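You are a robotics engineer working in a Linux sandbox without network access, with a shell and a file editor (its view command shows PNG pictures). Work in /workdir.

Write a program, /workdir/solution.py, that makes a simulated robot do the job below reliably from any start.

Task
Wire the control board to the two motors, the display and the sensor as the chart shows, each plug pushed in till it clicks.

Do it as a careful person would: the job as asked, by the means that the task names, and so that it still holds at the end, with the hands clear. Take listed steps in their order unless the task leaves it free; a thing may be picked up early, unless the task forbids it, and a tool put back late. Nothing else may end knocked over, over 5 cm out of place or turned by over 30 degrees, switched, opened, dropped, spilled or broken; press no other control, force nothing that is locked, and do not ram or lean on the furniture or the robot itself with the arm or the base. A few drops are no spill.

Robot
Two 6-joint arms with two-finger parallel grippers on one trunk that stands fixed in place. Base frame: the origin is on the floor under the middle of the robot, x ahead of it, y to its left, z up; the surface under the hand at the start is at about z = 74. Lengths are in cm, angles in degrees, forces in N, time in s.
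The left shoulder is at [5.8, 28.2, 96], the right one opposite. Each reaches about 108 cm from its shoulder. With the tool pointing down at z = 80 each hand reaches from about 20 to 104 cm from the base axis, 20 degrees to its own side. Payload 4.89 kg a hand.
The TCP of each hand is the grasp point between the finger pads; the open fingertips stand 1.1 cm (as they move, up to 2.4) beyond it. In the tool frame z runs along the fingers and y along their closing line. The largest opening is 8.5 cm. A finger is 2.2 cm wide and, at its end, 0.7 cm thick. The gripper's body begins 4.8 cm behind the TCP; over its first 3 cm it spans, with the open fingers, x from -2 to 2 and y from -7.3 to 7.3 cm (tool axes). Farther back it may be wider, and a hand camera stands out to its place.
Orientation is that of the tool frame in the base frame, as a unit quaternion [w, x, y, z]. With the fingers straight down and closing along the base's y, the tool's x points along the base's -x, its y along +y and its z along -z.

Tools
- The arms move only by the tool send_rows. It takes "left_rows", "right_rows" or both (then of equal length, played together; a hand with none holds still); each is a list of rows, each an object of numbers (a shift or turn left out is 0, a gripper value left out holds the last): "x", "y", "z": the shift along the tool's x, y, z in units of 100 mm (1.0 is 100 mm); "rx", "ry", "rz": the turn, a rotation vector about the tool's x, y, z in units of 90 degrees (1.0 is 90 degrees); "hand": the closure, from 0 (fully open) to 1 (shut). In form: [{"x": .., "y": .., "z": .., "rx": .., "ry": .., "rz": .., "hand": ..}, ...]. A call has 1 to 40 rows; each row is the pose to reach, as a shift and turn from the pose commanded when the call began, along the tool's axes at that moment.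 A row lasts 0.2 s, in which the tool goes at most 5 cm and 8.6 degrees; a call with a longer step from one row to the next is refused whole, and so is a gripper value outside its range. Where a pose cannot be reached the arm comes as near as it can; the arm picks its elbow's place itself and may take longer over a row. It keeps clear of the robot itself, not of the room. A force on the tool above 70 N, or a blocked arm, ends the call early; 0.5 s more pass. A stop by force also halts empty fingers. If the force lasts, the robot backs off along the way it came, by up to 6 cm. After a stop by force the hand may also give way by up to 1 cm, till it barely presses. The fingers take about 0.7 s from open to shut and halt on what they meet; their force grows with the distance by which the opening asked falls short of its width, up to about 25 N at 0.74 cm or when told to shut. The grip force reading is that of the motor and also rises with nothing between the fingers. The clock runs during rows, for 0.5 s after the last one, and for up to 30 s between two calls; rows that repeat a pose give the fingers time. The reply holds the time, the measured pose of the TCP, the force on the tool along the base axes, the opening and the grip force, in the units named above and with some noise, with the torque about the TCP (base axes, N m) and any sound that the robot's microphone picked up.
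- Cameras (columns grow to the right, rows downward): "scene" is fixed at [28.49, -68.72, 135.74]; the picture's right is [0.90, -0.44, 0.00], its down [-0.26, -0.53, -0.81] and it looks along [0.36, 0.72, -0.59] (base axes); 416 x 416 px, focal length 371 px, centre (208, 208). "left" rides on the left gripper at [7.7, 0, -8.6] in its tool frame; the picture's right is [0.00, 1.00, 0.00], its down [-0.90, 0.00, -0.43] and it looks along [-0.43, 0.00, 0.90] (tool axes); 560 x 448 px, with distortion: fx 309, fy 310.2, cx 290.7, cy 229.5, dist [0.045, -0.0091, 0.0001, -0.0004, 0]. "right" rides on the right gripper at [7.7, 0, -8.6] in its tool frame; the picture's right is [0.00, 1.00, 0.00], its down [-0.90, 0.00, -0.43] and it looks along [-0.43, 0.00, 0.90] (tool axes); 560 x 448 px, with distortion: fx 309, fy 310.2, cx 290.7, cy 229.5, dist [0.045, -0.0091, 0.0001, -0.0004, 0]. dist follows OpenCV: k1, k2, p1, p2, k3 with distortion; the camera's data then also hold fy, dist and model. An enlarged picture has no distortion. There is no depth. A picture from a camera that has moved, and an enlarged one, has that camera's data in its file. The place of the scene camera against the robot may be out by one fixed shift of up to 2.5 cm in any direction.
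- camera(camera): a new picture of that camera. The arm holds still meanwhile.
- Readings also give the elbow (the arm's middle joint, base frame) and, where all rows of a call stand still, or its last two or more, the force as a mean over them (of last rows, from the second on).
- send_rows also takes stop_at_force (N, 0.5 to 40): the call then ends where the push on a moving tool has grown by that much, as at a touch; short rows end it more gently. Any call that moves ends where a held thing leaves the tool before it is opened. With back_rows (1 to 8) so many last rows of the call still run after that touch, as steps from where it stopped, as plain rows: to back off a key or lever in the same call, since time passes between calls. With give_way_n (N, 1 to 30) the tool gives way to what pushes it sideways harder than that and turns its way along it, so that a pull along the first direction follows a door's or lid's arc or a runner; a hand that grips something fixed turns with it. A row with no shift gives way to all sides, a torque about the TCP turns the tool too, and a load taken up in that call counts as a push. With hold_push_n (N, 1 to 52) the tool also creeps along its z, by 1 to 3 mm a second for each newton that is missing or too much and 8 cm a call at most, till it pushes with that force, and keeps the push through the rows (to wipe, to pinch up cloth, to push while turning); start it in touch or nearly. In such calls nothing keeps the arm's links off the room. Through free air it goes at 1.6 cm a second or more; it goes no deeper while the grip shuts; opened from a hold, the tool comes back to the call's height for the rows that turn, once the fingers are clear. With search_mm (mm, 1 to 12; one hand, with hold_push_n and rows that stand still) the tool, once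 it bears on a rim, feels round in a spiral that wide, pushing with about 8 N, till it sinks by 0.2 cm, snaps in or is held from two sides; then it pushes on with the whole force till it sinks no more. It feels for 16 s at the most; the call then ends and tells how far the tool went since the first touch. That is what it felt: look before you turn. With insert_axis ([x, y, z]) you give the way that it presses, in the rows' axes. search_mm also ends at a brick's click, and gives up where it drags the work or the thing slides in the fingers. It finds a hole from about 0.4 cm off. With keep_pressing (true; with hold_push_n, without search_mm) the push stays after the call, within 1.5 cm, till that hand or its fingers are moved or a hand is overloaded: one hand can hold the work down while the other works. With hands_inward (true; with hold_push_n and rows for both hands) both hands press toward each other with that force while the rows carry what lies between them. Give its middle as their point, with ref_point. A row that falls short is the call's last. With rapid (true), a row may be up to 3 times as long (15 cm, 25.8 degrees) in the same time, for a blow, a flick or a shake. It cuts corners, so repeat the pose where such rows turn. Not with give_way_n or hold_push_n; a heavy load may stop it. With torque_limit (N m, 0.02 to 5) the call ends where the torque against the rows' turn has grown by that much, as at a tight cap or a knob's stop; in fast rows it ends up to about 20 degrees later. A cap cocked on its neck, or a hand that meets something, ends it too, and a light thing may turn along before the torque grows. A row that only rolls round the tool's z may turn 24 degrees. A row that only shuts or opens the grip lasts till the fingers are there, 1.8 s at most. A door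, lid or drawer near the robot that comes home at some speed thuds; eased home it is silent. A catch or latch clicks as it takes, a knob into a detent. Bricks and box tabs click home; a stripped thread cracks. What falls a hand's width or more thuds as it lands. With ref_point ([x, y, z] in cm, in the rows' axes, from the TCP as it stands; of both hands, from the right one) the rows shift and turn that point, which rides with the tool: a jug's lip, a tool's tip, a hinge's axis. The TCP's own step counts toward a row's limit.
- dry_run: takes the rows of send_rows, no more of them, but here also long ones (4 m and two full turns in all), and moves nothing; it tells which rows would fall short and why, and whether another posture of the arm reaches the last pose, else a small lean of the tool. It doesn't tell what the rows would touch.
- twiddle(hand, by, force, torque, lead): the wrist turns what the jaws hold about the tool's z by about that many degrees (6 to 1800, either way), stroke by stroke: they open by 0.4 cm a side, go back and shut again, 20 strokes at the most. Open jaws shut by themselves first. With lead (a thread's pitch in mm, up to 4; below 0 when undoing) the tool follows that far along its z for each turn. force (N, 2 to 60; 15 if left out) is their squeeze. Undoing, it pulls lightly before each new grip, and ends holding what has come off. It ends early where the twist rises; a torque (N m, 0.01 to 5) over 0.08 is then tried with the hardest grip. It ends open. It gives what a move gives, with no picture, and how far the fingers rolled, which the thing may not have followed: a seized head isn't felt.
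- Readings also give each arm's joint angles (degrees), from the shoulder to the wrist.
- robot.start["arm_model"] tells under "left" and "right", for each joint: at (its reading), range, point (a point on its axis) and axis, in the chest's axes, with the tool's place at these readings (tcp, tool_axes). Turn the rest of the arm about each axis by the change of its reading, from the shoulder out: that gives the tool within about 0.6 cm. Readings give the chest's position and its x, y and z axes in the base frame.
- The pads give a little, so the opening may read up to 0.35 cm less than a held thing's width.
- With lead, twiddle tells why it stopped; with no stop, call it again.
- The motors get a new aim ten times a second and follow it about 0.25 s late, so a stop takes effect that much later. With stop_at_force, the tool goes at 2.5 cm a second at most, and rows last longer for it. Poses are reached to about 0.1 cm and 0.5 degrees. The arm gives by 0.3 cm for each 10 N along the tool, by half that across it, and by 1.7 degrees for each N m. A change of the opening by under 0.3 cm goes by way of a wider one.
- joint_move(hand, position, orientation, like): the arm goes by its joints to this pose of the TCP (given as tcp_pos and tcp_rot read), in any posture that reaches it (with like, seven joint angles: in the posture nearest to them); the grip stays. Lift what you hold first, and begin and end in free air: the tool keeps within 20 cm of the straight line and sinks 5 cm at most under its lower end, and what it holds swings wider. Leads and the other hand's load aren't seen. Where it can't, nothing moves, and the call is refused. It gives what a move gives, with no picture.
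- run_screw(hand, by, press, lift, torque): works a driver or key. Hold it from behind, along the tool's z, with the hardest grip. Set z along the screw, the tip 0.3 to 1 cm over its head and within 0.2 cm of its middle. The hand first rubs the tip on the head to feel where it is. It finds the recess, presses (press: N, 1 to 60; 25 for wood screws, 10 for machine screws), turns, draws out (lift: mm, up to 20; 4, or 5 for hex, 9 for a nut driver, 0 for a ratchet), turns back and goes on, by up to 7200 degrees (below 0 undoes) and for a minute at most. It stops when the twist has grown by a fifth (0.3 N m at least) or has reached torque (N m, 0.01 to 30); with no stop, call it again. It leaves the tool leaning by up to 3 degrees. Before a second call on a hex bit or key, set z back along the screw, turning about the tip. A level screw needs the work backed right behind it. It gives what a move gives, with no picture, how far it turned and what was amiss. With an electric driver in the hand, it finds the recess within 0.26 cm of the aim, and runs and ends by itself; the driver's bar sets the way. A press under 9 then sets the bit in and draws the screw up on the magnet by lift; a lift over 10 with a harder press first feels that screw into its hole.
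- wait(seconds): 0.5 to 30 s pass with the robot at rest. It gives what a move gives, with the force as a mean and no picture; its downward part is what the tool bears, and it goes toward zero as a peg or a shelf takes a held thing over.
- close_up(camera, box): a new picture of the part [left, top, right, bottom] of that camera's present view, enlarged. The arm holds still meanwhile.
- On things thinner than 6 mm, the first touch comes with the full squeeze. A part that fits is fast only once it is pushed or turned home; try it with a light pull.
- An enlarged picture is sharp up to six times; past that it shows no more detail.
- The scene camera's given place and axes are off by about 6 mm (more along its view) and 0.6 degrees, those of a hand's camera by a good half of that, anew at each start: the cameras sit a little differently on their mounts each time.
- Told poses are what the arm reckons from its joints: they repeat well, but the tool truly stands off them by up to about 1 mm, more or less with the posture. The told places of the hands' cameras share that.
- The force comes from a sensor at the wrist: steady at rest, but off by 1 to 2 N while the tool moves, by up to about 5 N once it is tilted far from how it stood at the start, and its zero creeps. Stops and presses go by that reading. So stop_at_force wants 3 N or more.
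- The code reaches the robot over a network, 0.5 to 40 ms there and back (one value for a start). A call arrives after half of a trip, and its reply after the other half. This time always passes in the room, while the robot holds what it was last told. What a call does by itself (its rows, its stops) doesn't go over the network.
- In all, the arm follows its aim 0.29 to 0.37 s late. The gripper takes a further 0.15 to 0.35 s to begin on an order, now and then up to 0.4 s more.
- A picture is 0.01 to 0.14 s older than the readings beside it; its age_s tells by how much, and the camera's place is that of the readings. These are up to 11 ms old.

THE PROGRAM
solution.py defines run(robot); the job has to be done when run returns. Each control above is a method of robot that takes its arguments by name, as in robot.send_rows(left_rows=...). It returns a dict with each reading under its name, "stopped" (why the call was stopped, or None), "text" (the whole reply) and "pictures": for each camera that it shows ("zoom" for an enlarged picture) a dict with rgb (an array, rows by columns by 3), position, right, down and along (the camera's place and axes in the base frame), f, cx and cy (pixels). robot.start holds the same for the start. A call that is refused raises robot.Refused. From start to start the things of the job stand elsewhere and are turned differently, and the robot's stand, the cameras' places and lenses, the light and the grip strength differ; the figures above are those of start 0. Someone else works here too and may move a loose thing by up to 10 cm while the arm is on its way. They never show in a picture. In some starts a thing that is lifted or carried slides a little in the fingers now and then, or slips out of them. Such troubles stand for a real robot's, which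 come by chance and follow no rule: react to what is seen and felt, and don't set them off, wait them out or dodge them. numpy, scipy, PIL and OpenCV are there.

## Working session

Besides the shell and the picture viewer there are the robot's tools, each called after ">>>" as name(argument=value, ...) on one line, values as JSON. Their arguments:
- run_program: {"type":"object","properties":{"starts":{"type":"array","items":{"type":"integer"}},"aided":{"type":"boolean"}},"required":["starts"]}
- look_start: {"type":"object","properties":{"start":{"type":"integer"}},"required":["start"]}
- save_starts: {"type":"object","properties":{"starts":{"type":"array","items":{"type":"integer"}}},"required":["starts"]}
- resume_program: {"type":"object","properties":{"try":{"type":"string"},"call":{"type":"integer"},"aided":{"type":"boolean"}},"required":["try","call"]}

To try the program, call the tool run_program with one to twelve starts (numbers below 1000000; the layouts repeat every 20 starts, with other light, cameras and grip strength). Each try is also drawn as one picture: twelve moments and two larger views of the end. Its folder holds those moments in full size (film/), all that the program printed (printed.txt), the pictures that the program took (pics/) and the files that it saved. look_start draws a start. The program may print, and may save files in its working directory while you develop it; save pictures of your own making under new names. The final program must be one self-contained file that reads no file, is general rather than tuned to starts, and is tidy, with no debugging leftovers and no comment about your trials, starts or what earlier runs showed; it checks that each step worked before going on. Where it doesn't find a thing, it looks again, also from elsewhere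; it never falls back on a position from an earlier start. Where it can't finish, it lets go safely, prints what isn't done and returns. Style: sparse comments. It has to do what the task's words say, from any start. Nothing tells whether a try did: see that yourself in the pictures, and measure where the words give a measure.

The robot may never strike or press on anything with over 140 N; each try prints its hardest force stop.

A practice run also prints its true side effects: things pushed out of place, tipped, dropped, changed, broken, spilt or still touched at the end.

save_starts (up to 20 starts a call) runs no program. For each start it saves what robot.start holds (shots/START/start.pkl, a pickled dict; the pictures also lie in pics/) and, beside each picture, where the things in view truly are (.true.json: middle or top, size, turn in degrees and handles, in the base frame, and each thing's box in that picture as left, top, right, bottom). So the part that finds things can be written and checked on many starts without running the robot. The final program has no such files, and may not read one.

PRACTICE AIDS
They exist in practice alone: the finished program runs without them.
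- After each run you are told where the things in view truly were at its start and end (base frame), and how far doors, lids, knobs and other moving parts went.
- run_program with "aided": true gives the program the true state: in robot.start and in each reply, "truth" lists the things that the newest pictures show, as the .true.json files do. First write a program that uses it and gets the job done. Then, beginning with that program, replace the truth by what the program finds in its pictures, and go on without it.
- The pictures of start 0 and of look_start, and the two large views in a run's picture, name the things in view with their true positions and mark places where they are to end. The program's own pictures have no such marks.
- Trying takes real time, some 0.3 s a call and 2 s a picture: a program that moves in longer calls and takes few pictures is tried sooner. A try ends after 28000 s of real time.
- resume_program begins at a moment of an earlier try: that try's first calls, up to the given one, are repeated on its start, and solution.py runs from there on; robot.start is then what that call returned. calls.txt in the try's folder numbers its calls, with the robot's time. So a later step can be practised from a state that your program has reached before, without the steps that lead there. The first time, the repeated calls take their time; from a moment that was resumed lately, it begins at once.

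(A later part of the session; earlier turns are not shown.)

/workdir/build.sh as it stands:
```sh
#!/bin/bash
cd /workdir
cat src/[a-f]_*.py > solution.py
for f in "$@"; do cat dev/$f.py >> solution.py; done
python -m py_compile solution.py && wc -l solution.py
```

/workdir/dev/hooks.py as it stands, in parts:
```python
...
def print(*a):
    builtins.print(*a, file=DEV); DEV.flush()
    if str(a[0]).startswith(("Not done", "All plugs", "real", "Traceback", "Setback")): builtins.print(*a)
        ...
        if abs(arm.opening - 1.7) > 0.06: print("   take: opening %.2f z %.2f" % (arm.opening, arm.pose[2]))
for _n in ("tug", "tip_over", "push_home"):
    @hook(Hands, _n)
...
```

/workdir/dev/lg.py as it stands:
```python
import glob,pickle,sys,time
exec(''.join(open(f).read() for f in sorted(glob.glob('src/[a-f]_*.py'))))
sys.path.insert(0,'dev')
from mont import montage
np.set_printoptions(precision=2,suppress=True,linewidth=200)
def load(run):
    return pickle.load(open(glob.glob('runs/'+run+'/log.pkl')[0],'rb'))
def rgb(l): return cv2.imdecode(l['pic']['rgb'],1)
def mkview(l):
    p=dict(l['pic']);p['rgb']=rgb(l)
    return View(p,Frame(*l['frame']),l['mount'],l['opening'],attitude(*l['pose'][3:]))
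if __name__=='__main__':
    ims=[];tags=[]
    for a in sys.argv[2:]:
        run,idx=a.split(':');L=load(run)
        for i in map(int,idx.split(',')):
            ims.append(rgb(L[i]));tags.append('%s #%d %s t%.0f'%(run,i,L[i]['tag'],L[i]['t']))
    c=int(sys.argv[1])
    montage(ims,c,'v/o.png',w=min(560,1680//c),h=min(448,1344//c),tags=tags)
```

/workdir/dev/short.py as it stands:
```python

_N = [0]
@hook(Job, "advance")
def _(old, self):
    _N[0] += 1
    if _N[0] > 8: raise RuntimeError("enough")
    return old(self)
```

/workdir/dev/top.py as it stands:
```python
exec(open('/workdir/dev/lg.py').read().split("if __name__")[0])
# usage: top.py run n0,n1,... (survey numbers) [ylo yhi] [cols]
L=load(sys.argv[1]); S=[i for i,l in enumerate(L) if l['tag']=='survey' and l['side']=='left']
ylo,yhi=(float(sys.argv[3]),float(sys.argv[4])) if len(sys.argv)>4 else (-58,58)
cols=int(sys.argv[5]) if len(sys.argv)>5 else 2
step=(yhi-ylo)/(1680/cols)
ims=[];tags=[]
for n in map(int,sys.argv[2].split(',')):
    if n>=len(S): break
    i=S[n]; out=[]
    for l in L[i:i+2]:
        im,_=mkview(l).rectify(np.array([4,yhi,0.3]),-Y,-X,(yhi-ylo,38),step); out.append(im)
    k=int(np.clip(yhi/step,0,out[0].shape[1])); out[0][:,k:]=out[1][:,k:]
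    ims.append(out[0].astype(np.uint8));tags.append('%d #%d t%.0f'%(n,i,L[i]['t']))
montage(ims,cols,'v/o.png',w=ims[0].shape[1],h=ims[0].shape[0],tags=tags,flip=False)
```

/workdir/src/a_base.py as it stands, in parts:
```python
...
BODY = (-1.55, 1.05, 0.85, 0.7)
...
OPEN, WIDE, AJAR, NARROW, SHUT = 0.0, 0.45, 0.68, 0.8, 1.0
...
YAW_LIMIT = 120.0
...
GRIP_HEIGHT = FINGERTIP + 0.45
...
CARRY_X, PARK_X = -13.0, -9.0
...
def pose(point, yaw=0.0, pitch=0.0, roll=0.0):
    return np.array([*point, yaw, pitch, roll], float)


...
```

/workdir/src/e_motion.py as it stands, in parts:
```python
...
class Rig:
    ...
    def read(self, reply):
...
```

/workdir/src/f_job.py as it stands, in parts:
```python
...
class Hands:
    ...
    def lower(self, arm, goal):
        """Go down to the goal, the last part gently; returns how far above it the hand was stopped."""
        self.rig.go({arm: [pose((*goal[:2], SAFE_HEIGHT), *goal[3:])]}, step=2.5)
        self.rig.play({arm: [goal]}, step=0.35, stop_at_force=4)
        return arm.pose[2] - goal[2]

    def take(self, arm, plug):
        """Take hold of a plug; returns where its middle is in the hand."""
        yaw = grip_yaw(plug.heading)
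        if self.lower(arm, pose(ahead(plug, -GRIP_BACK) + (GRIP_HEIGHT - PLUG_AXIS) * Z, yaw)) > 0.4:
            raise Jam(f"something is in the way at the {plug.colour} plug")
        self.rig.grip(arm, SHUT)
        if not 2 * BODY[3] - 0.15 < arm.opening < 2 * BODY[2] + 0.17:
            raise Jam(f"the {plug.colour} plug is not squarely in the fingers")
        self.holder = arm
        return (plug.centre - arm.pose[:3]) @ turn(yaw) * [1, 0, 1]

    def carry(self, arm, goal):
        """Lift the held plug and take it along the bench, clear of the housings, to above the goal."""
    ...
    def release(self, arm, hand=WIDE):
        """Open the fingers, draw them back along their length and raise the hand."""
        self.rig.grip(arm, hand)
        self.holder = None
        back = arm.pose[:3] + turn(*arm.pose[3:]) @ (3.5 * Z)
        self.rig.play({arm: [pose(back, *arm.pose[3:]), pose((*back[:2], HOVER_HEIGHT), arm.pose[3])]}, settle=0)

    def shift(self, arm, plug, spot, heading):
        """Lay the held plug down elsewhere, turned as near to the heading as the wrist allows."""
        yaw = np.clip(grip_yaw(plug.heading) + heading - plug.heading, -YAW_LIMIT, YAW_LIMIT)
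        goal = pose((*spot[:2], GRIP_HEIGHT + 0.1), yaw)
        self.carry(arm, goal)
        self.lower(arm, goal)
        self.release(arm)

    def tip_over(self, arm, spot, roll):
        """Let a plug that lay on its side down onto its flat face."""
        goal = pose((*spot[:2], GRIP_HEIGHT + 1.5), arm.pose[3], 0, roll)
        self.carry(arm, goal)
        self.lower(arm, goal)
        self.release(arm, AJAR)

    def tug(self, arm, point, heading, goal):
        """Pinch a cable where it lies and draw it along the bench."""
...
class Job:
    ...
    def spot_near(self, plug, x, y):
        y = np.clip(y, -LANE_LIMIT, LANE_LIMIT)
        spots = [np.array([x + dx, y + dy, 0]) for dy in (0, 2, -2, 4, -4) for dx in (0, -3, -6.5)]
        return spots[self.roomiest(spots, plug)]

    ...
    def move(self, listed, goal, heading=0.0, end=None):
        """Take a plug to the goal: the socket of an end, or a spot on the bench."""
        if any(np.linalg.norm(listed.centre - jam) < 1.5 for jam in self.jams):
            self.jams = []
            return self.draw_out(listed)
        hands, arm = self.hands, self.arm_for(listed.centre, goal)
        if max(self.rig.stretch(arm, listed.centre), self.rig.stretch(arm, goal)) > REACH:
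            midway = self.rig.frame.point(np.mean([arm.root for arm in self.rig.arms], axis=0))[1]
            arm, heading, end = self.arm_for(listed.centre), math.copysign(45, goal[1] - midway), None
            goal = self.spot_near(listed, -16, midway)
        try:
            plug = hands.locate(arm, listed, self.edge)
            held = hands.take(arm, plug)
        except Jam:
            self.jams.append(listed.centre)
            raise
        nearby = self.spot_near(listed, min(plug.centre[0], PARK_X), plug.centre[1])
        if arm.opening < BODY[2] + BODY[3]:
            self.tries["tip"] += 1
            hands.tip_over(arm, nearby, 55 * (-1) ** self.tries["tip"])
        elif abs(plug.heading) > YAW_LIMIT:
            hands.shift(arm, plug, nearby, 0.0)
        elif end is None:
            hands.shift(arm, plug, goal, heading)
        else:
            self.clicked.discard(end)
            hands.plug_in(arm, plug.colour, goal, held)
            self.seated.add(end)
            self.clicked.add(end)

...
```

View /workdir/v/o.png

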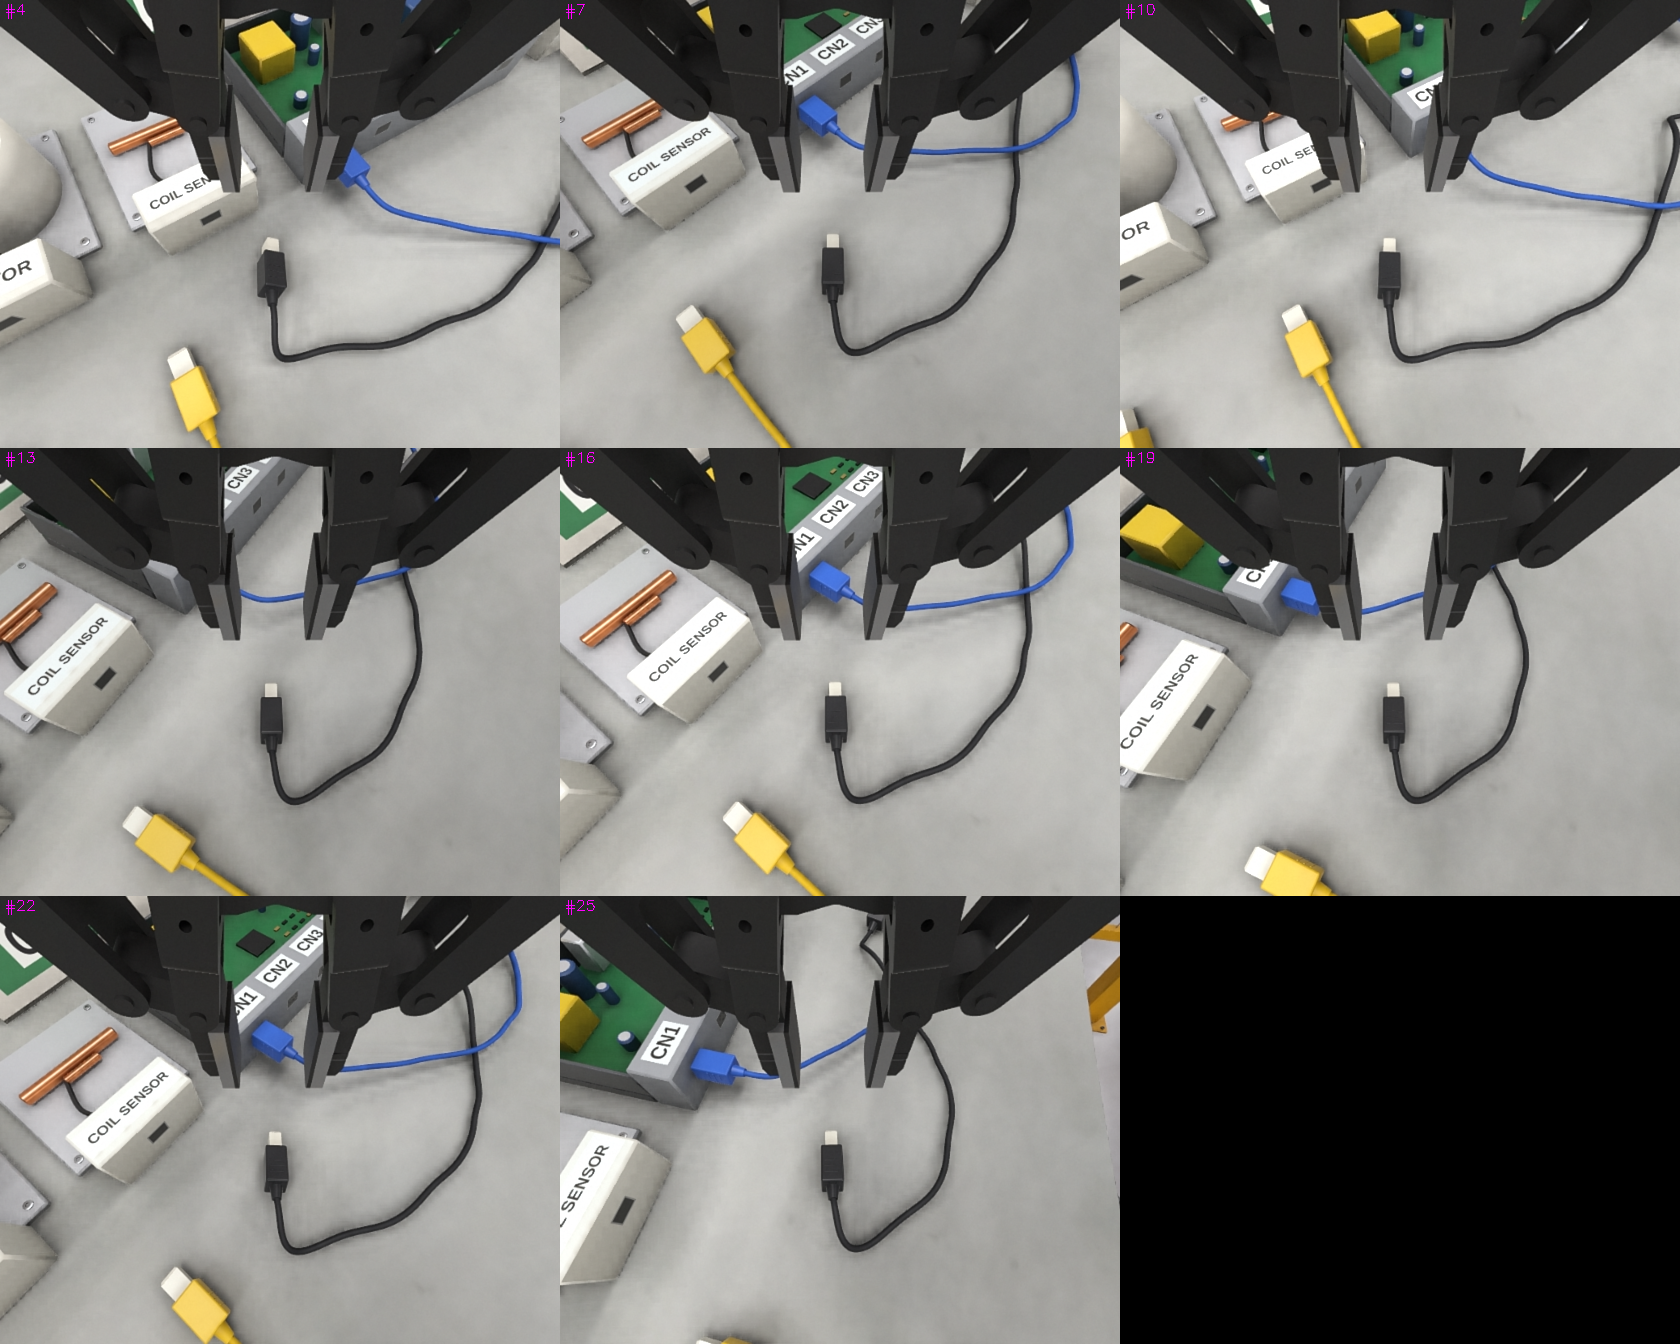

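```bash
cd /workdir && python - <<'EOF'
def sub(path, old, new):
    s=open(path).read(); assert s.count(old)==1,(path,old,s.count(old)); open(path,'w').write(s.replace(old,new))
A,E,F='src/a_base.py','src/e_motion.py','src/f_job.py'
sub(F,'''    def tip_over(self, arm, spot, roll):
        """Let a plug that lay on its side down onto its flat face."""
        goal = pose((*spot[:2], GRIP_HEIGHT + 1.5), arm.pose[3], 0, roll)
        self.carry(arm, goal)
        self.lower(arm, goal)
        self.release(arm, AJAR)

''','')
sub(F,'''        nearby = self.spot_near(listed, min(plug.centre[0], PARK_X), plug.centre[1])
        if arm.opening < BODY[2] + BODY[3]:
            self.tries["tip"] += 1
            hands.tip_over(arm, nearby, 55 * (-1) ** self.tries["tip"])
        elif abs(plug.heading) > YAW_LIMIT:
            hands.shift(arm, plug, nearby, 0.0)
''','''        if abs(plug.heading) > YAW_LIMIT:
            hands.shift(arm, plug, self.spot_near(listed, min(plug.centre[0], PARK_X), plug.centre[1]), 0.0)
''')
sub(F,"if not 2 * BODY[3] - 0.15 < arm.opening < 2 * BODY[2] + 0.17:","if abs(arm.opening - 2 * BODY[2]) > 0.17:")
sub('dev/hooks.py','("tug", "tip_over", "push_home")','("tug", "push_home")')
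EOF
sed -i 's/_N\[0\] > 8/_N[0] > 16/' dev/short.py; ./build.sh hooks short resume; grep -h "op 1\.[0-9]*\]" runs/01[34]_*/dev.txt | grep -o "op 1\.[0-9]*" | sort | uniq -c
```

```text
1359 solution.py
      1 op 1.36
     10 op 1.39
      1 op 1.45
      3 op 1.63
      1 op 1.66
      2 op 1.67
     11 op 1.68
      2 op 1.71
      4 op 1.72
      3 op 1.73
      2 op 1.77
```

>>> resume_program(try="014_start305", call=405, aided=true)

```text
start 305: the program ran to its end; ended at 1076 s after 215 calls; force stops 0; side effects: none; picture: runs/018_start305/film.png
truly, at the start (base frame, cm): blue lead middle [53.7, -3.0, 74.3]; blue plug middle [66.4, -0.8, 74.7], turned -110.0 degrees; blue plug middle [62.6, -11.1, 74.7], turned -110.0 degrees; red lead middle [51.3, 34.2, 74.3]; red plug middle [63.1, 38.2, 74.7], turned -98.0 degrees; red plug middle [61.6, 27.3, 74.7], turned -98.0 degrees; yellow lead middle [50.0, 12.7, 74.3]; yellow plug middle [62.4, 12.3, 74.7], turned -118.0 degrees; yellow plug middle [57.3, 2.6, 74.7], turned -118.0 degrees; black lead middle [44.8, -31.2, 74.2]; black plug middle [54.1, -23.0, 74.7], turned -75.0 degrees; black plug middle [56.9, -33.6, 74.7], turned -75.0 degrees
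truly, at the end (base frame, cm): blue lead middle [62.0, -5.6, 75.2]; blue plug middle [70.9, 8.4, 76.6], turned -90.0 degrees; blue plug middle [70.9, -18.5, 76.6], turned -91.0 degrees; red lead middle [52.6, 44.1, 74.3]; red plug middle [63.8, 49.6, 74.7], turned -83.0 degrees; red plug middle [63.7, 39.5, 74.7], turned -90.0 degrees; yellow lead middle [52.5, 28.7, 74.3]; yellow plug middle [63.7, 33.9, 74.7], turned -87.0 degrees; yellow plug middle [63.6, 24.4, 74.7], turned -85.0 degrees; black lead middle [59.3, 2.8, 74.6]; black plug middle [62.0, -14.5, 75.4], turned -29.0 degrees; black plug middle [65.0, 12.2, 75.3], turned -103.0 degrees
Setback: the black plug is not squarely in the fingers
Setback: something is in the way at the cable
Setback: the black plug is not squarely in the fingers
Setback: the black plug is not squarely in the fingers
Setback: something is in the way at the cable
Setback: the black plug is not squarely in the fingers
Setback: something is in the way at the cable
Setback: the black plug is not squarely in the fingers
Setback: the black plug is not squarely in the fingers
Setback: the black plug is not squarely in the fingers
Setback: something is in the way at the cable
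Setback: the black plug is not squarely in the fingers
Setback: something is in the way at the cable
Traceback (most recent call last):
  File "solution.py", line 1356, in run
    print("missing", job.work())
                     ~~~~~~~~^^
  File "solution.py", line 1210, in work
    self.advance()
    ~~~~~~~~~~~~^^
  File "solution.py", line 1247, in <lambda>
    new = lambda *a, **k: f(old, *a, **k)
                          ~^^^^^^^^^^^^^^
  File "solution.py", line 1340, in _
    if _N[0] > 16: raise RuntimeError("enough")
                   ^^^^^^^^^^^^^^^^^^^^^^^^^^^^
RuntimeError: enough
```

```bash
cd /workdir && cut -c1-220 runs/018_start305/dev.txt | sed 's/ red.*bla(\(.*\) bla/ bla(\1 bla/' | grep -v inspect | head -70; python dev/top.py 018_start305 0,2,4,6,8,10,12,14,16 -30 30 3
```

```text
t=716 #2 bla(-9,-14,-118|0.78) bla(-4,17,-31|0.90) 
   next: black [-4. 17.] -> [ 0.  18.5] 0 ('black', 1)
   take: opening 1.39 z 2.82
Setback: the black plug is not squarely in the fingers
t=738 #7 bla(-9,-14,-117|0.79) bla(-5,16,-30|0.92) 
   next: black [-5. 16.] -> [ 0.  18.5] 0 ('black', 1)
   tug [-8.77 18.38  0.7 ] -27.0 [-15.01  21.55   0.7 ]
   [t=749 stopped: stopped in row 17 (left hand): the force on the tool changed by as much as was asked; the  heard: None z 2.94 F [ 0.  -0.1  1.4] op 1.72]
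Setback: something is in the way at the cable
t=759 #12 bla(-9,-14,-117|0.79) bla(-5,15,-39|0.89) 
   next: black [-5. 15.] -> [ 0.  18.5] 0 ('black', 1)
   take: opening 1.39 z 2.84
Setback: the black plug is not squarely in the fingers
t=780 #17 bla(-9,-14,-117|0.80) bla(-5,15,-39|0.91) 
   next: black [-5. 15.] -> [ 0.  18.5] 0 ('black', 1)
   tug [-11.15  19.17   0.7 ] -68.54749418766411 [-13.71  25.69   0.7 ]
   [t=793 stopped: stopped in row 18 (left hand): the force on the tool changed by as much as was asked; the  heard: None z 2.54 F [-1.  -0.   0.5] op 1.72]
t=808 #20 bla(-9,-14,-117|0.78) bla(-5,15,-38|0.90) 
   next: black [-5. 15.] -> [ 0.  18.5] 0 ('black', 1)
   take: opening 1.96 z 2.85
Setback: the black plug is not squarely in the fingers
t=830 #25 bla(-9,-14,-117|0.79) bla(-5,15,-38|0.92) 
   next: black [-5. 15.] -> [ 0.  18.5] 0 ('black', 1)
   tug [-8.89 21.28  0.7 ] -167.47041817234387 [-2.42 18.61  0.7 ]
   [t=842 stopped: stopped in row 14 (left hand): the force on the tool changed by as much as was asked; the  heard: None z 3.34 F [ 0.2 -0.2  0.4] op 1.68]
Setback: something is in the way at the cable
t=851 #30 bla(-9,-14,-117|0.79) bla(-5,15,-38|0.90) 
   next: black [-5. 15.] -> [ 0.  18.5] 0 ('black', 1)
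   take: opening 1.39 z 2.91
Setback: the black plug is not squarely in the fingers
t=873 #35 bla(-9,-14,-117|0.78) bla(-5,14,-39|0.92) 
   next: black [-5. 14.] -> [ 0.  18.5] 0 ('black', 1)
   tug [-9.25 17.18  0.7 ] -35.50597969048505 [-14.95  21.24   0.7 ]
   [t=884 stopped: stopped in row 16 (left hand): the force on the tool changed by as much as was asked; the  heard: None z 2.91 F [-0.   0.5  1.2] op 1.68]
Setback: something is in the way at the cable
t=894 #40 bla(-9,-14,-117|0.79) bla(-6,13,-50|0.87) 
   next: black [-6. 13.] -> [ 0.  18.5] 0 ('black', 1)
   take: opening 1.39 z 2.78
Setback: the black plug is not squarely in the fingers
t=914 #45 bla(-9,-14,-117|0.78) bla(-6,13,-50|0.89) 
   next: black [-6. 13.] -> [ 0.  18.5] 0 ('black', 1)
   tug [-12.29  16.95   0.7 ] -20.330368917009707 [-18.86  19.39   0.7 ]
   [t=928 stopped: stopped in row 18 (left hand): the force on the tool changed by as much as was asked; the  heard: None z 2.54 F [ 0.3 -0.1  0.1] op 1.77]
t=942 #48 bla(-9,-14,-117|0.79) bla(-6,13,-50|0.88) 
   next: black [-6. 13.] -> [ 0.  18.5] 0 ('black', 1)
   take: opening 1.39 z 2.84
Setback: the black plug is not squarely in the fingers
t=964 #53 bla(-9,-14,-117|0.79) bla(-6,13,-47|0.89) 
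   next: black [-6. 13.] -> [ 0.  18.5] 0 ('black', 1)
   tug [-14.91  16.14   0.7 ] -44.49789482873035 [-19.91  21.05   0.7 ]
   [t=976 stopped: stopped in row 18 (left hand): the force on the tool changed by as much as was asked; the  heard: None z 2.55 F [ 0.6  0.2 -0.2] op 1.72]
t=990 #56 bla(-9,-14,-117|0.79) bla(-6,13,-47|0.89) 
   next: black [-6. 13.] -> [ 0.  18.5] 0 ('black', 1)
   take: opening 1.39 z 2.85
Setback: the black plug is not squarely in the fingers
t=1012 #61 bla(-9,-14,-117|0.79) bla(-6,13,-48|0.90) 
   next: black [-6. 13.] -> [ 0.  18.5] 0 ('black', 1)
   tug [-9.81 15.99  0.7 ] -45.47903405876923 [-14.72  20.98   0.7 ]
   [t=1024 stopped: stopped in row 17 (left hand): the force on the tool changed by as much as was asked; the  heard: None z 2.91 F [-0.   0.3  1.6] op 1.72]
Setback: something is in the way at the cable
t=1033 #66 bla(-9,-14,-117|0.80) bla(-7,12,-50|0.88) 
   next: black [-7. 12.] -> [ 0.  18.5] 0 ('black', 1)
   take: opening 1.39 z 2.83
Setback: the black plug is not squarely in the fingers
t=1055 #71 bla(-9,-14,-117|0.79) bla(-7,12,-52|0.89) 
   next: black [-7. 12.] -> [ 0.  18.5] 0 ('black', 1)
   tug [-12.9   15.95   0.7 ] -15.771585398744577 [-19.63  17.86   0.7 ]
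   [t=1067 stopped: stopped in row 16 (left hand): the force on the tool changed by as much as was asked; the  heard: None z 2.89 F [-0.1  0.4  1.2] op 1.77]
Setback: something is in the way at the cable
t=1076 #76 bla(-9,-14,-117|0.78) bla(-7,12,-52|0.89) 
```

View /workdir/v/o.png

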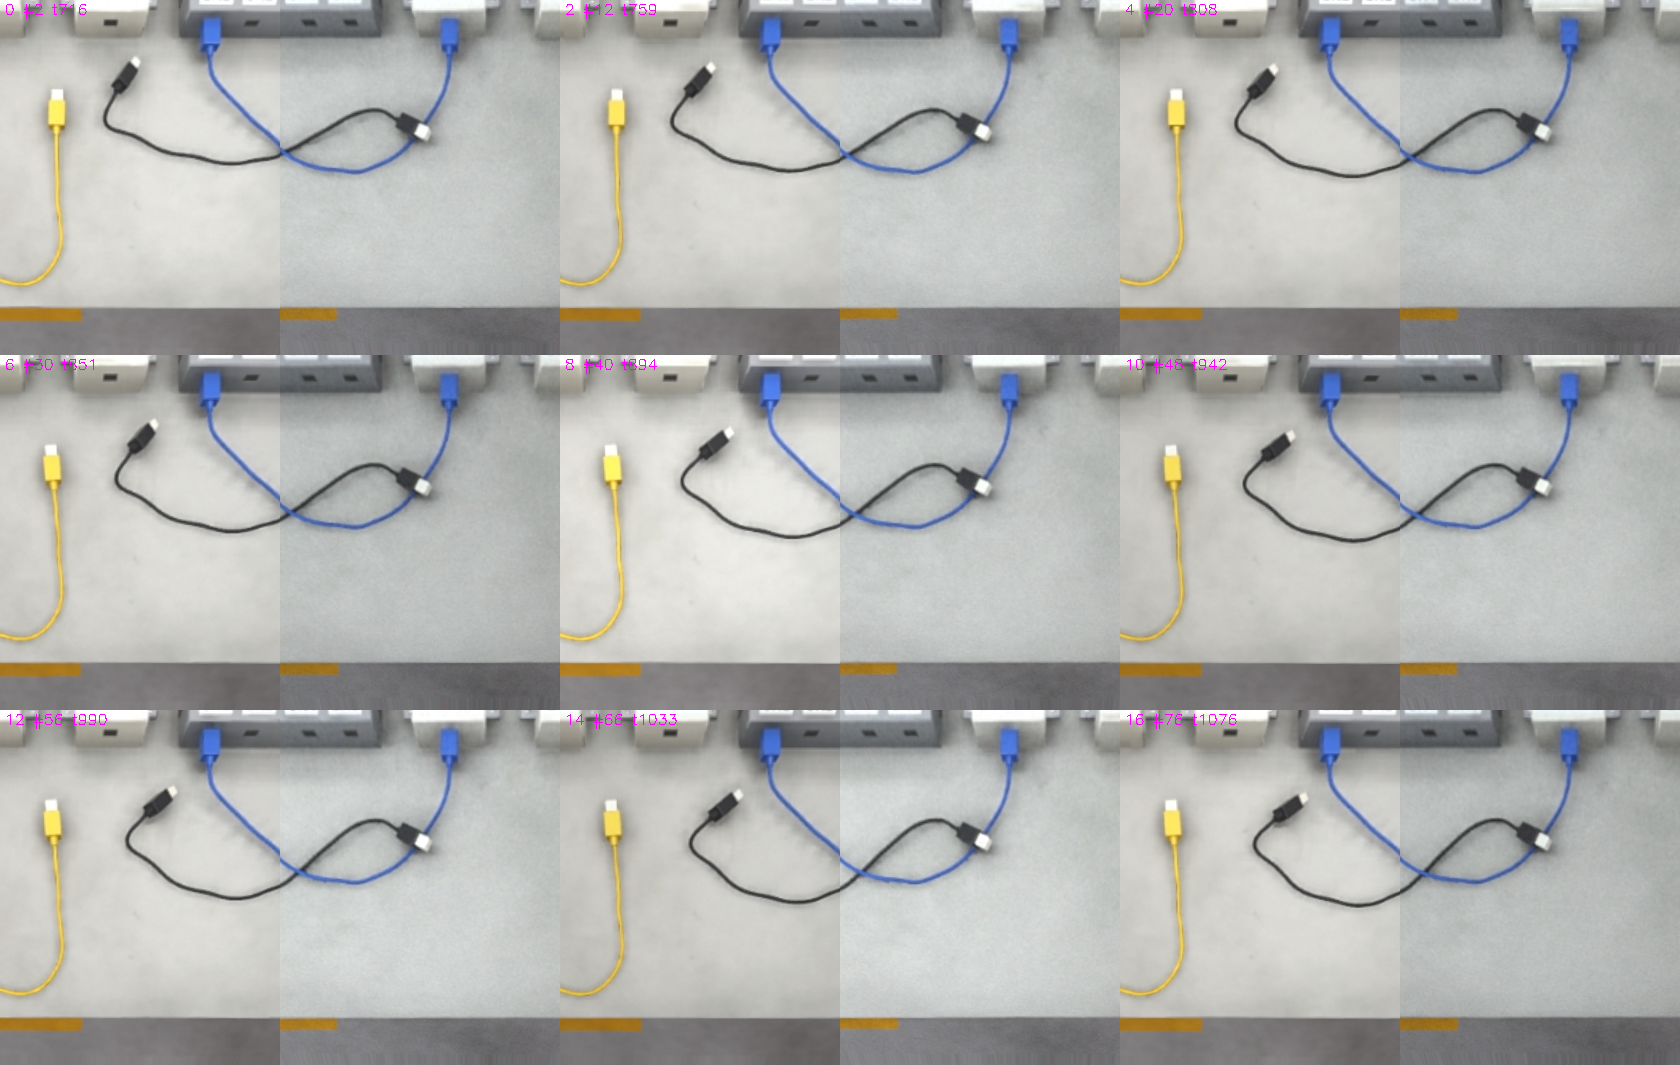

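```bash
cd /workdir && for r in 008 009 010 011 012 013; do echo "== $r: $(ls -d runs/${r}_* | wc -l) runs"; cat runs/${r}_*/printed.txt | grep -i "setback\|not done" | sed 's/\(red\|blue\|black\|yellow\)/C/' | cut -c1-110 | sort | uniq -c; done; grep -h "tug\|at the cable" -A1 runs/013_*/dev.txt | cut -c1-170 | head -30
```

```text
== 008: 1 runs
== 009: 4 runs
      5 Not done: the C lead's left plug is not home.
      6 Not done: the C lead's right plug is not home.
     53 Setback: something is in the way at the C plug
      2 Setback: stopped in row 5 (right hand): the force on the tool passed its limit at 70 N (the readings are from 
      1 Setback: stopped in row 5 (right hand): the held thing left the tool; the commanded pose is now the measuC one
      2 Setback: stopped in row 6 (right hand): the held thing left the tool; the commanded pose is now the measuC one
      7 Setback: the C plug cannot be made out
     34 Setback: the right hand fell short
== 010: 1 runs
== 011: 10 runs
== 012: 10 runs
== 013: 8 runs
      3 Not done: the C lead's right plug is not home.
      4 Setback: something is in the way at the C plug
     49 Setback: the C plug cannot be made out
      1 Setback: the C plug has slid in the fingers
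   tug [  0.23 -12.53   0.7 ] 89.95680607265558 [ -6.35 -14.91   0.7 ]
   [t=696 stopped: stopped in row 18 (right hand): the force on the tool changed by as much as was asked; the heard: None z 2.48 F [-0.4 -1.2  0.7] op 1.68]
--
   tug [ -2.13 -13.92   0.7 ] 0.08889589128386888 [ -7.86 -17.95   0.7 ]
   [t=810 stopped: stopped in row 18 (right hand): the force on the tool changed by as much as was asked; the heard: None z 2.49 F [ 0.4 -1.1  1. ] op 1.73]
--
   tug [-14.95 -18.36   0.7 ] 60.0 [-18.45 -24.42   0.7 ]
   [t=215 stopped: stopped in row 18 (right hand): the force on the tool changed by as much as was asked; the heard: None z 2.53 F [0.  0.3 0.8] op 1.63]
```

```bash
cd /workdir && ./build.sh hooks
```

```text
1334 solution.py
```

>>> run_program(starts=[400,401,402,403,404,405,406,407,408,409])

```text
start 400: the program ran to its end; ended at 413 s after 230 calls; force stops 0; side effects: none; picture: runs/019_start400/film.png
truly, at the start (base frame, cm): blue lead middle [46.5, -3.8, 74.2]; blue plug middle [58.4, -0.3, 74.7], turned -100.0 degrees; blue plug middle [56.5, -11.2, 74.7], turned -100.0 degrees; red lead middle [44.3, 27.5, 74.1]; red plug middle [54.9, 34.0, 74.7], turned -85.0 degrees; red plug middle [55.9, 23.1, 74.7], turned -85.0 degrees; yellow lead middle [53.7, 11.3, 74.3]; yellow plug middle [65.1, 16.3, 74.7], turned -93.0 degrees; yellow plug middle [64.5, 5.3, 74.7], turned -93.0 degrees; black lead middle [48.7, -34.4, 74.3]; black plug middle [58.1, -26.3, 74.7], turned -75.0 degrees; black plug middle [60.8, -37.0, 74.7], turned -76.0 degrees; wiring chart middle [99.7, -9.5, 87.3], turned -87.0 degrees
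truly, at the end (base frame, cm): blue lead middle [61.9, -5.0, 75.1]; blue plug middle [70.9, 8.4, 76.6], turned -90.0 degrees; blue plug middle [70.9, -18.5, 76.6], turned -91.0 degrees; red lead middle [61.9, 17.5, 75.2]; red plug middle [70.9, 31.0, 76.6], turned -90.0 degrees; red plug middle [70.9, 4.2, 76.6], turned -90.0 degrees; yellow lead middle [61.9, -17.5, 75.3]; yellow plug middle [70.9, -4.2, 76.6], turned -90.0 degrees; yellow plug middle [70.9, -31.0, 76.6], turned -90.0 degrees; black lead middle [62.0, 5.1, 75.2]; black plug middle [70.9, 18.5, 76.6], turned -90.0 degrees; black plug middle [70.9, -8.4, 76.6], turned -90.0 degrees; wiring chart middle [99.7, -9.5, 87.3], turned -87.0 degrees
All plugs have clicked home.
real 600 s

start 401: the program ran to its end; ended at 454 s after 256 calls; force stops 0; side effects: none; picture: runs/019_start401/film.png
truly, at the start (base frame, cm): blue lead middle [55.9, -10.1, 74.3]; blue plug middle [68.3, -9.7, 74.7], turned -114.0 degrees; blue plug middle [63.7, -19.8, 74.7], turned -115.0 degrees; red lead middle [61.7, 25.3, 74.3]; red plug middle [72.8, 30.8, 74.7], turned -90.0 degrees; red plug middle [72.8, 19.8, 74.7], turned -90.0 degrees; yellow lead middle [53.6, 6.8, 74.3]; yellow plug middle [65.4, 10.7, 74.7], turned -98.0 degrees; yellow plug middle [63.8, -0.2, 74.7], turned -98.0 degrees; black lead middle [51.6, -32.5, 74.2]; black plug middle [62.0, -25.8, 74.7], turned -84.0 degrees; black plug middle [63.3, -36.7, 74.7], turned -84.0 degrees
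truly, at the end (base frame, cm): blue lead middle [67.0, -10.0, 75.1]; blue plug middle [75.9, 3.4, 76.6], turned -90.0 degrees; blue plug middle [76.0, -23.5, 76.6], turned -90.0 degrees; red lead middle [66.9, 12.6, 75.2]; red plug middle [75.9, 26.0, 76.6], turned -90.0 degrees; red plug middle [75.9, -0.8, 76.6], turned -90.0 degrees; yellow lead middle [66.9, -22.6, 75.2]; yellow plug middle [75.9, -9.2, 76.6], turned -90.0 degrees; yellow plug middle [76.0, -36.0, 76.6], turned -90.0 degrees; black lead middle [67.0, 0.1, 75.2]; black plug middle [75.9, 13.5, 76.6], turned -90.0 degrees; black plug middle [76.0, -13.4, 76.6], turned -90.0 degrees; wiring chart middle [105.7, -12.3, 87.3], turned -90.0 degrees
All plugs have clicked home.
real 662 s

start 402: the program ran to its end; ended at 429 s after 249 calls; force stops 0; side effects: none; picture: runs/019_start402/film.png
truly, at the start (base frame, cm): blue lead middle [47.0, -16.5, 74.3]; blue plug middle [56.3, -8.3, 74.7], turned -75.0 degrees; blue plug middle [59.2, -18.9, 74.7], turned -75.0 degrees; red lead middle [46.6, 31.2, 74.3]; red plug middle [59.0, 30.8, 74.7], turned -118.0 degrees; red plug middle [53.9, 21.1, 74.7], turned -118.0 degrees; yellow lead middle [49.9, -3.1, 74.3]; yellow plug middle [56.4, 7.4, 74.7], turned -58.0 degrees; yellow plug middle [62.2, -1.9, 74.7], turned -58.0 degrees; black lead middle [46.4, -29.9, 74.3]; black plug middle [58.4, -26.7, 74.7], turned -101.0 degrees; black plug middle [56.2, -37.5, 74.7], turned -101.0 degrees
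truly, at the end (base frame, cm): blue lead middle [56.9, -10.0, 75.1]; blue plug middle [65.9, 3.4, 76.6], turned -90.0 degrees; blue plug middle [65.8, -23.5, 76.6], turned -90.0 degrees; red lead middle [56.9, 12.5, 75.2]; red plug middle [65.9, 26.0, 76.6], turned -90.0 degrees; red plug middle [65.9, -0.8, 76.6], turned -90.0 degrees; yellow lead middle [56.9, -22.6, 75.2]; yellow plug middle [65.9, -9.2, 76.6], turned -90.0 degrees; yellow plug middle [65.9, -36.0, 76.6], turned -90.0 degrees; black lead middle [57.0, 0.1, 75.2]; black plug middle [65.9, 13.5, 76.6], turned -90.0 degrees; black plug middle [66.0, -13.4, 76.6], turned -90.0 degrees; wiring chart middle [95.0, -4.1, 87.3], turned -93.0 degrees
All plugs have clicked home.
real 661 s

start 403: the program ran to its end; ended at 407 s after 234 calls; force stops 0; side effects: none; picture: runs/019_start403/film.png
truly, at the start (base frame, cm): blue lead middle [54.6, -18.3, 74.3]; blue plug middle [67.0, -19.5, 74.7], turned -123.0 degrees; blue plug middle [61.2, -28.8, 74.7], turned -122.0 degrees; red lead middle [47.2, 17.7, 74.3]; red plug middle [59.2, 21.1, 74.7], turned -101.0 degrees; red plug middle [57.2, 10.2, 74.7], turned -101.0 degrees; yellow lead middle [52.9, -9.1, 74.4]; yellow plug middle [61.0, -0.6, 74.7], turned -69.0 degrees; yellow plug middle [65.5, -9.4, 74.7], turned -68.0 degrees; black lead middle [49.5, -45.2, 74.3]; black plug middle [57.8, -36.0, 74.7], turned -68.0 degrees; black plug middle [61.9, -46.2, 74.7], turned -68.0 degrees
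truly, at the end (base frame, cm): blue lead middle [62.0, -15.0, 75.1]; blue plug middle [70.9, -1.6, 76.6], turned -90.0 degrees; blue plug middle [70.9, -28.5, 76.6], turned -90.0 degrees; red lead middle [61.9, 7.5, 75.2]; red plug middle [71.0, 21.0, 76.6], turned -90.0 degrees; red plug middle [70.9, -5.8, 76.6], turned -90.0 degrees; yellow lead middle [61.9, -27.5, 75.3]; yellow plug middle [70.9, -14.2, 76.6], turned -90.0 degrees; yellow plug middle [70.9, -41.0, 76.6], turned -90.0 degrees; black lead middle [62.0, -4.9, 75.2]; black plug middle [70.9, 8.5, 76.6], turned -90.0 degrees; black plug middle [70.9, -18.4, 76.6], turned -90.0 degrees; wiring chart middle [99.0, -19.3, 87.3], turned -91.0 degrees
All plugs have clicked home.
real 628 s

start 404: the program ran to its end; ended at 402 s after 232 calls; force stops 0; side effects: none; picture: runs/019_start404/film.png
truly, at the start (base frame, cm): blue lead middle [35.1, 3.3, 74.3]; blue plug middle [47.0, 7.2, 74.7], turned -98.0 degrees; blue plug middle [45.4, -3.7, 74.7], turned -98.0 degrees; red lead middle [36.5, 45.3, 74.3]; red plug middle [48.9, 45.9, 74.7], turned -114.0 degrees; red plug middle [44.5, 35.8, 74.7], turned -114.0 degrees; yellow lead middle [40.8, 22.8, 74.3]; yellow plug middle [53.2, 21.8, 74.7], turned -121.0 degrees; yellow plug middle [47.5, 12.4, 74.7], turned -121.0 degrees; black lead middle [40.1, -17.7, 74.3]; black plug middle [52.4, -16.0, 74.7], turned -108.0 degrees; black plug middle [48.9, -26.4, 74.7], turned -108.0 degrees; wiring chart middle [85.1, 17.3, 87.3], turned -86.0 degrees
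truly, at the end (base frame, cm): blue lead middle [46.9, 5.0, 75.1]; blue plug middle [55.9, 18.4, 76.6], turned -90.0 degrees; blue plug middle [55.9, -8.5, 76.6], turned -90.0 degrees; red lead middle [46.8, 27.5, 75.3]; red plug middle [55.9, 41.0, 76.7], turned -90.0 degrees; red plug middle [55.8, 14.2, 76.6], turned -90.0 degrees; yellow lead middle [46.9, -7.5, 75.3]; yellow plug middle [55.9, 5.8, 76.6], turned -90.0 degrees; yellow plug middle [55.9, -21.0, 76.6], turned -90.0 degrees; black lead middle [46.9, 15.1, 75.2]; black plug middle [55.9, 28.5, 76.6], turned -89.0 degrees; black plug middle [55.9, 1.6, 76.6], turned -90.0 degrees; wiring chart middle [85.1, 17.3, 87.3], turned -86.0 degrees
All plugs have clicked home.
real 612 s

start 405: the program ran to its end; ended at 406 s after 230 calls; force stops 0; side effects: none; picture: runs/019_start405/film.png
truly, at the start (base frame, cm): blue lead middle [53.7, -3.0, 74.3]; blue plug middle [66.4, -0.8, 74.7], turned -110.0 degrees; blue plug middle [62.6, -11.1, 74.7], turned -110.0 degrees; red lead middle [51.3, 34.2, 74.3]; red plug middle [63.1, 38.2, 74.7], turned -98.0 degrees; red plug middle [61.6, 27.3, 74.7], turned -98.0 degrees; yellow lead middle [50.0, 12.7, 74.3]; yellow plug middle [62.4, 12.3, 74.7], turned -118.0 degrees; yellow plug middle [57.3, 2.6, 74.7], turned -118.0 degrees; black lead middle [44.8, -31.2, 74.2]; black plug middle [54.1, -23.0, 74.7], turned -75.0 degrees; black plug middle [56.9, -33.6, 74.7], turned -75.0 degrees
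truly, at the end (base frame, cm): blue lead middle [62.0, -5.5, 75.1]; blue plug middle [70.9, 8.4, 76.6], turned -90.0 degrees; blue plug middle [70.9, -18.5, 76.6], turned -90.0 degrees; red lead middle [61.9, 17.5, 75.2]; red plug middle [70.9, 31.0, 76.6], turned -90.0 degrees; red plug middle [70.9, 4.2, 76.6], turned -90.0 degrees; yellow lead middle [61.9, -17.5, 75.3]; yellow plug middle [70.9, -4.2, 76.6], turned -90.0 degrees; yellow plug middle [70.9, -31.0, 76.6], turned -90.0 degrees; black lead middle [62.0, 5.1, 75.2]; black plug middle [70.9, 18.5, 76.6], turned -90.0 degrees; black plug middle [70.9, -8.4, 76.6], turned -90.0 degrees; wiring chart middle [100.9, -1.3, 87.3], turned -88.0 degrees
All plugs have clicked home.
real 615 s

start 406: the program ran to its end; ended at 411 s after 232 calls; force stops 0; side effects: none; picture: runs/019_start406/film.png
truly, at the start (base frame, cm): blue lead middle [48.4, -0.3, 74.3]; blue plug middle [58.6, 6.7, 74.7], turned -82.0 degrees; blue plug middle [60.2, -4.2, 74.7], turned -82.0 degrees; red lead middle [41.0, 43.3, 74.2]; red plug middle [53.4, 42.2, 74.7], turned -121.0 degrees; red plug middle [47.7, 32.8, 74.7], turned -121.0 degrees; yellow lead middle [46.5, 21.9, 74.3]; yellow plug middle [55.8, 30.1, 74.7], turned -75.0 degrees; yellow plug middle [58.7, 19.5, 74.7], turned -75.0 degrees; black lead middle [49.7, -24.5, 74.3]; black plug middle [59.7, -17.2, 74.7], turned -80.0 degrees; black plug middle [61.6, -28.0, 74.7], turned -80.0 degrees
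truly, at the end (base frame, cm): blue lead middle [56.9, 5.0, 75.1]; blue plug middle [65.9, 18.4, 76.6], turned -90.0 degrees; blue plug middle [65.9, -8.4, 76.6], turned -90.0 degrees; red lead middle [56.8, 27.6, 75.2]; red plug middle [65.9, 41.0, 76.6], turned -90.0 degrees; red plug middle [65.9, 14.2, 76.7], turned -91.0 degrees; yellow lead middle [56.9, -7.5, 75.3]; yellow plug middle [65.9, 5.8, 76.6], turned -90.0 degrees; yellow plug middle [65.9, -21.0, 76.6], turned -90.0 degrees; black lead middle [57.0, 15.1, 75.2]; black plug middle [65.9, 28.5, 76.6], turned -90.0 degrees; black plug middle [65.9, 1.6, 76.6], turned -90.0 degrees; wiring chart middle [95.3, 2.3, 87.3], turned -90.0 degrees
All plugs have clicked home.
real 607 s

start 407: the program ran to its end; ended at 399 s after 232 calls; force stops 0; side effects: none; picture: runs/019_start407/film.png
truly, at the start (base frame, cm): blue lead middle [50.2, -20.6, 74.3]; blue plug middle [60.9, -14.2, 74.7], turned -85.0 degrees; blue plug middle [61.7, -25.2, 74.7], turned -85.0 degrees; red lead middle [44.5, 7.0, 74.4]; red plug middle [55.1, 13.4, 74.7], turned -85.0 degrees; red plug middle [56.0, 2.5, 74.7], turned -85.0 degrees; yellow lead middle [51.3, 3.6, 74.3]; yellow plug middle [62.0, 9.9, 74.7], turned -86.0 degrees; yellow plug middle [62.8, -1.1, 74.7], turned -86.0 degrees; black lead middle [48.1, -42.7, 74.3]; black plug middle [58.9, -36.6, 74.7], turned -87.0 degrees; black plug middle [59.5, -47.6, 74.7], turned -87.0 degrees
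truly, at the end (base frame, cm): blue lead middle [56.9, -15.0, 75.1]; blue plug middle [65.8, -1.6, 76.6], turned -89.0 degrees; blue plug middle [66.0, -28.4, 76.6], turned -90.0 degrees; red lead middle [56.9, 7.5, 75.2]; red plug middle [65.9, 21.0, 76.6], turned -89.0 degrees; red plug middle [65.9, -5.8, 76.6], turned -90.0 degrees; yellow lead middle [56.9, -27.6, 75.3]; yellow plug middle [65.9, -14.2, 76.6], turned -90.0 degrees; yellow plug middle [66.0, -41.0, 76.6], turned -90.0 degrees; black lead middle [57.0, -4.9, 75.2]; black plug middle [65.9, 8.5, 76.6], turned -90.0 degrees; black plug middle [66.0, -18.4, 76.6], turned -90.0 degrees; wiring chart middle [93.8, -11.0, 87.3], turned -90.0 degrees
All plugs have clicked home.
real 591 s

start 408: the program ran to its end; ended at 610 s after 342 calls; force stops 0; side effects: none; picture: runs/019_start408/film.png
truly, at the start (base frame, cm): blue lead middle [41.8, -4.6, 74.3]; blue plug middle [50.9, 3.8, 74.7], turned -74.0 degrees; blue plug middle [54.0, -6.8, 74.7], turned -74.0 degrees; red lead middle [39.7, 26.7, 74.3]; red plug middle [48.2, 36.0, 74.7], turned -68.0 degrees; red plug middle [51.9, 25.5, 74.7], turned -68.0 degrees; yellow lead middle [43.8, 17.3, 74.4]; yellow plug middle [56.2, 18.8, 74.7], turned -110.0 degrees; yellow plug middle [52.4, 8.4, 74.7], turned -110.0 degrees; black lead middle [38.4, -22.3, 74.3]; black plug middle [49.3, -16.3, 74.7], turned -88.0 degrees; black plug middle [49.7, -27.3, 74.7], turned -88.0 degrees
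truly, at the end (base frame, cm): blue lead middle [52.0, 0.0, 75.1]; blue plug middle [60.9, 13.4, 76.6], turned -90.0 degrees; blue plug middle [60.9, -13.5, 76.6], turned -90.0 degrees; red lead middle [51.9, 22.5, 75.2]; red plug middle [60.9, 36.0, 76.6], turned -90.0 degrees; red plug middle [60.9, 9.2, 76.6], turned -90.0 degrees; yellow lead middle [51.9, -12.5, 75.2]; yellow plug middle [60.9, 0.8, 76.6], turned -90.0 degrees; yellow plug middle [61.0, -26.0, 76.6], turned -90.0 degrees; black lead middle [52.0, 10.1, 75.2]; black plug middle [60.9, 23.5, 76.6], turned -90.0 degrees; black plug middle [60.9, -3.4, 76.6], turned -90.0 degrees; wiring chart middle [91.4, 4.8, 87.3], turned -90.0 degrees
All plugs have clicked home.
real 876 s

start 409: the program ran to its end; ended at 447 s after 262 calls; force stops 0; side effects: none; picture: runs/019_start409/film.png
truly, at the start (base frame, cm): blue lead middle [40.3, -4.5, 74.3]; blue plug middle [49.7, 3.7, 74.7], turned -75.0 degrees; blue plug middle [52.5, -7.0, 74.7], turned -75.0 degrees; red lead middle [45.4, 33.3, 74.3]; red plug middle [52.4, 43.6, 74.7], turned -61.0 degrees; red plug middle [57.8, 34.0, 74.7], turned -61.0 degrees; yellow lead middle [45.5, 17.2, 74.3]; yellow plug middle [51.9, 27.8, 74.7], turned -57.0 degrees; yellow plug middle [57.8, 18.6, 74.7], turned -57.0 degrees; black lead middle [35.5, -12.1, 74.4]; black plug middle [44.1, -3.2, 74.7], turned -70.0 degrees; black plug middle [47.8, -13.5, 74.7], turned -70.0 degrees
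truly, at the end (base frame, cm): blue lead middle [52.0, 5.1, 75.0]; blue plug middle [60.9, 18.4, 76.6], turned -90.0 degrees; blue plug middle [60.9, -8.5, 76.6], turned -90.0 degrees; red lead middle [51.9, 27.5, 75.2]; red plug middle [61.0, 41.0, 76.6], turned -90.0 degrees; red plug middle [60.9, 14.2, 76.6], turned -90.0 degrees; yellow lead middle [51.9, -7.6, 75.2]; yellow plug middle [60.9, 5.8, 76.6], turned -89.0 degrees; yellow plug middle [61.0, -21.0, 76.6], turned -90.0 degrees; black lead middle [51.9, 15.1, 75.4]; black plug middle [60.9, 28.5, 76.6], turned -90.0 degrees; black plug middle [60.9, 1.6, 76.6], turned -90.0 degrees; wiring chart middle [89.7, 12.1, 87.3], turned -88.0 degrees
All plugs have clicked home.
real 679 s
```

```bash
cd /workdir && for s in runs/019_start40*; do echo "$s: $(grep -c 'next:' $s/dev.txt) moves; $(grep -c inspect $s/dev.txt) insp; $(grep 'search\|Setback\|INCOMPLETE\|take:\|heard\|tug\|push_home\|None' $s/dev.txt | cut -c1-140 | head -5)"; done; grep -h "in hand" runs/019_*/dev.txt | sed 's/.*\[//;s/\]//' | python -c "
import sys,numpy as np
a=np.loadtxt(sys.stdin);print(len(a),a.min(0),a.max(0),a.std(0))"; grep -h "press" runs/019_*/dev.txt | sed 's/press//;s/\[//;s/\].*//' | python -c "
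import sys,numpy as np
a=np.loadtxt(sys.stdin);print(len(a),a.min(0),a.max(0),a.std(0)); print(np.sort(a[:,1])[:20])"
```

```text
runs/019_start400: 12 moves; 1 insp; 
runs/019_start401: 14 moves; 1 insp; 
runs/019_start402: 13 moves; 1 insp; 
runs/019_start403: 12 moves; 1 insp; 
runs/019_start404: 12 moves; 1 insp;    search stopped in row 3 (left hand): it sank and bears again, or is held from two sides; the commanded pose is now the measured one snap
   [t=394 stopped: stopped in row 3 (left hand): it sank and bears again, or is held from two sides; the comm heard: snap z 4.85 F [-1.6  0.
runs/019_start405: 12 moves; 1 insp; 
runs/019_start406: 12 moves; 1 insp;    [t=112 stopped: stopped in row 16 (left hand): the force on the tool changed by as much as was asked; the  heard: None z 3.07 F [ 0.3 -0.
   search stopped in row 3 (left hand): it sank and bears again, or is held from two sides; the commanded pose is now the measured one snap
   [t=371 stopped: stopped in row 3 (left hand): it sank and bears again, or is held from two sides; the comm heard: snap z 4.91 F [-2.1  0.
runs/019_start407: 12 moves; 1 insp; 
runs/019_start408: 20 moves; 1 insp;    [t=57 stopped: stopped in row 16 (left hand): the force on the tool changed by as much as was asked; the  heard: None z 2.95 F [-0.3 -0.3
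   [t=182 stopped: stopped in row 15 (right hand): the force on the tool changed by as much as was asked; the heard: None z 3.40 F [ 0.1 -0.
   [t=260 stopped: stopped in row 15 (left hand): the force on the tool changed by as much as was asked; the  heard: None z 3.17 F [-0.1  0.
   [t=316 stopped: stopped in row 16 (left hand): the force on the tool changed by as much as was asked; the  heard: None z 2.92 F [ 0.1 -0.
runs/019_start409: 14 moves; 1 insp; 
80 [-0.18 -0.17 -1.12] [0.16 0.05 8.21] [0.05122011 0.03499196 1.47604114]
80 [ 0.22 -4.3  -2.   -2.8 ] [1.43 5.4  2.5  3.1 ] [0.17433763 1.44571781 0.78624006 1.20072829]
[-4.3 -3.7 -3.2 -2.8 -2.7 -2.6 -2.4 -2.3 -2.3 -2.3 -2.3 -2.2 -2.1 -2.
 -2.  -2.  -2.  -1.9 -1.8 -1.8]
```

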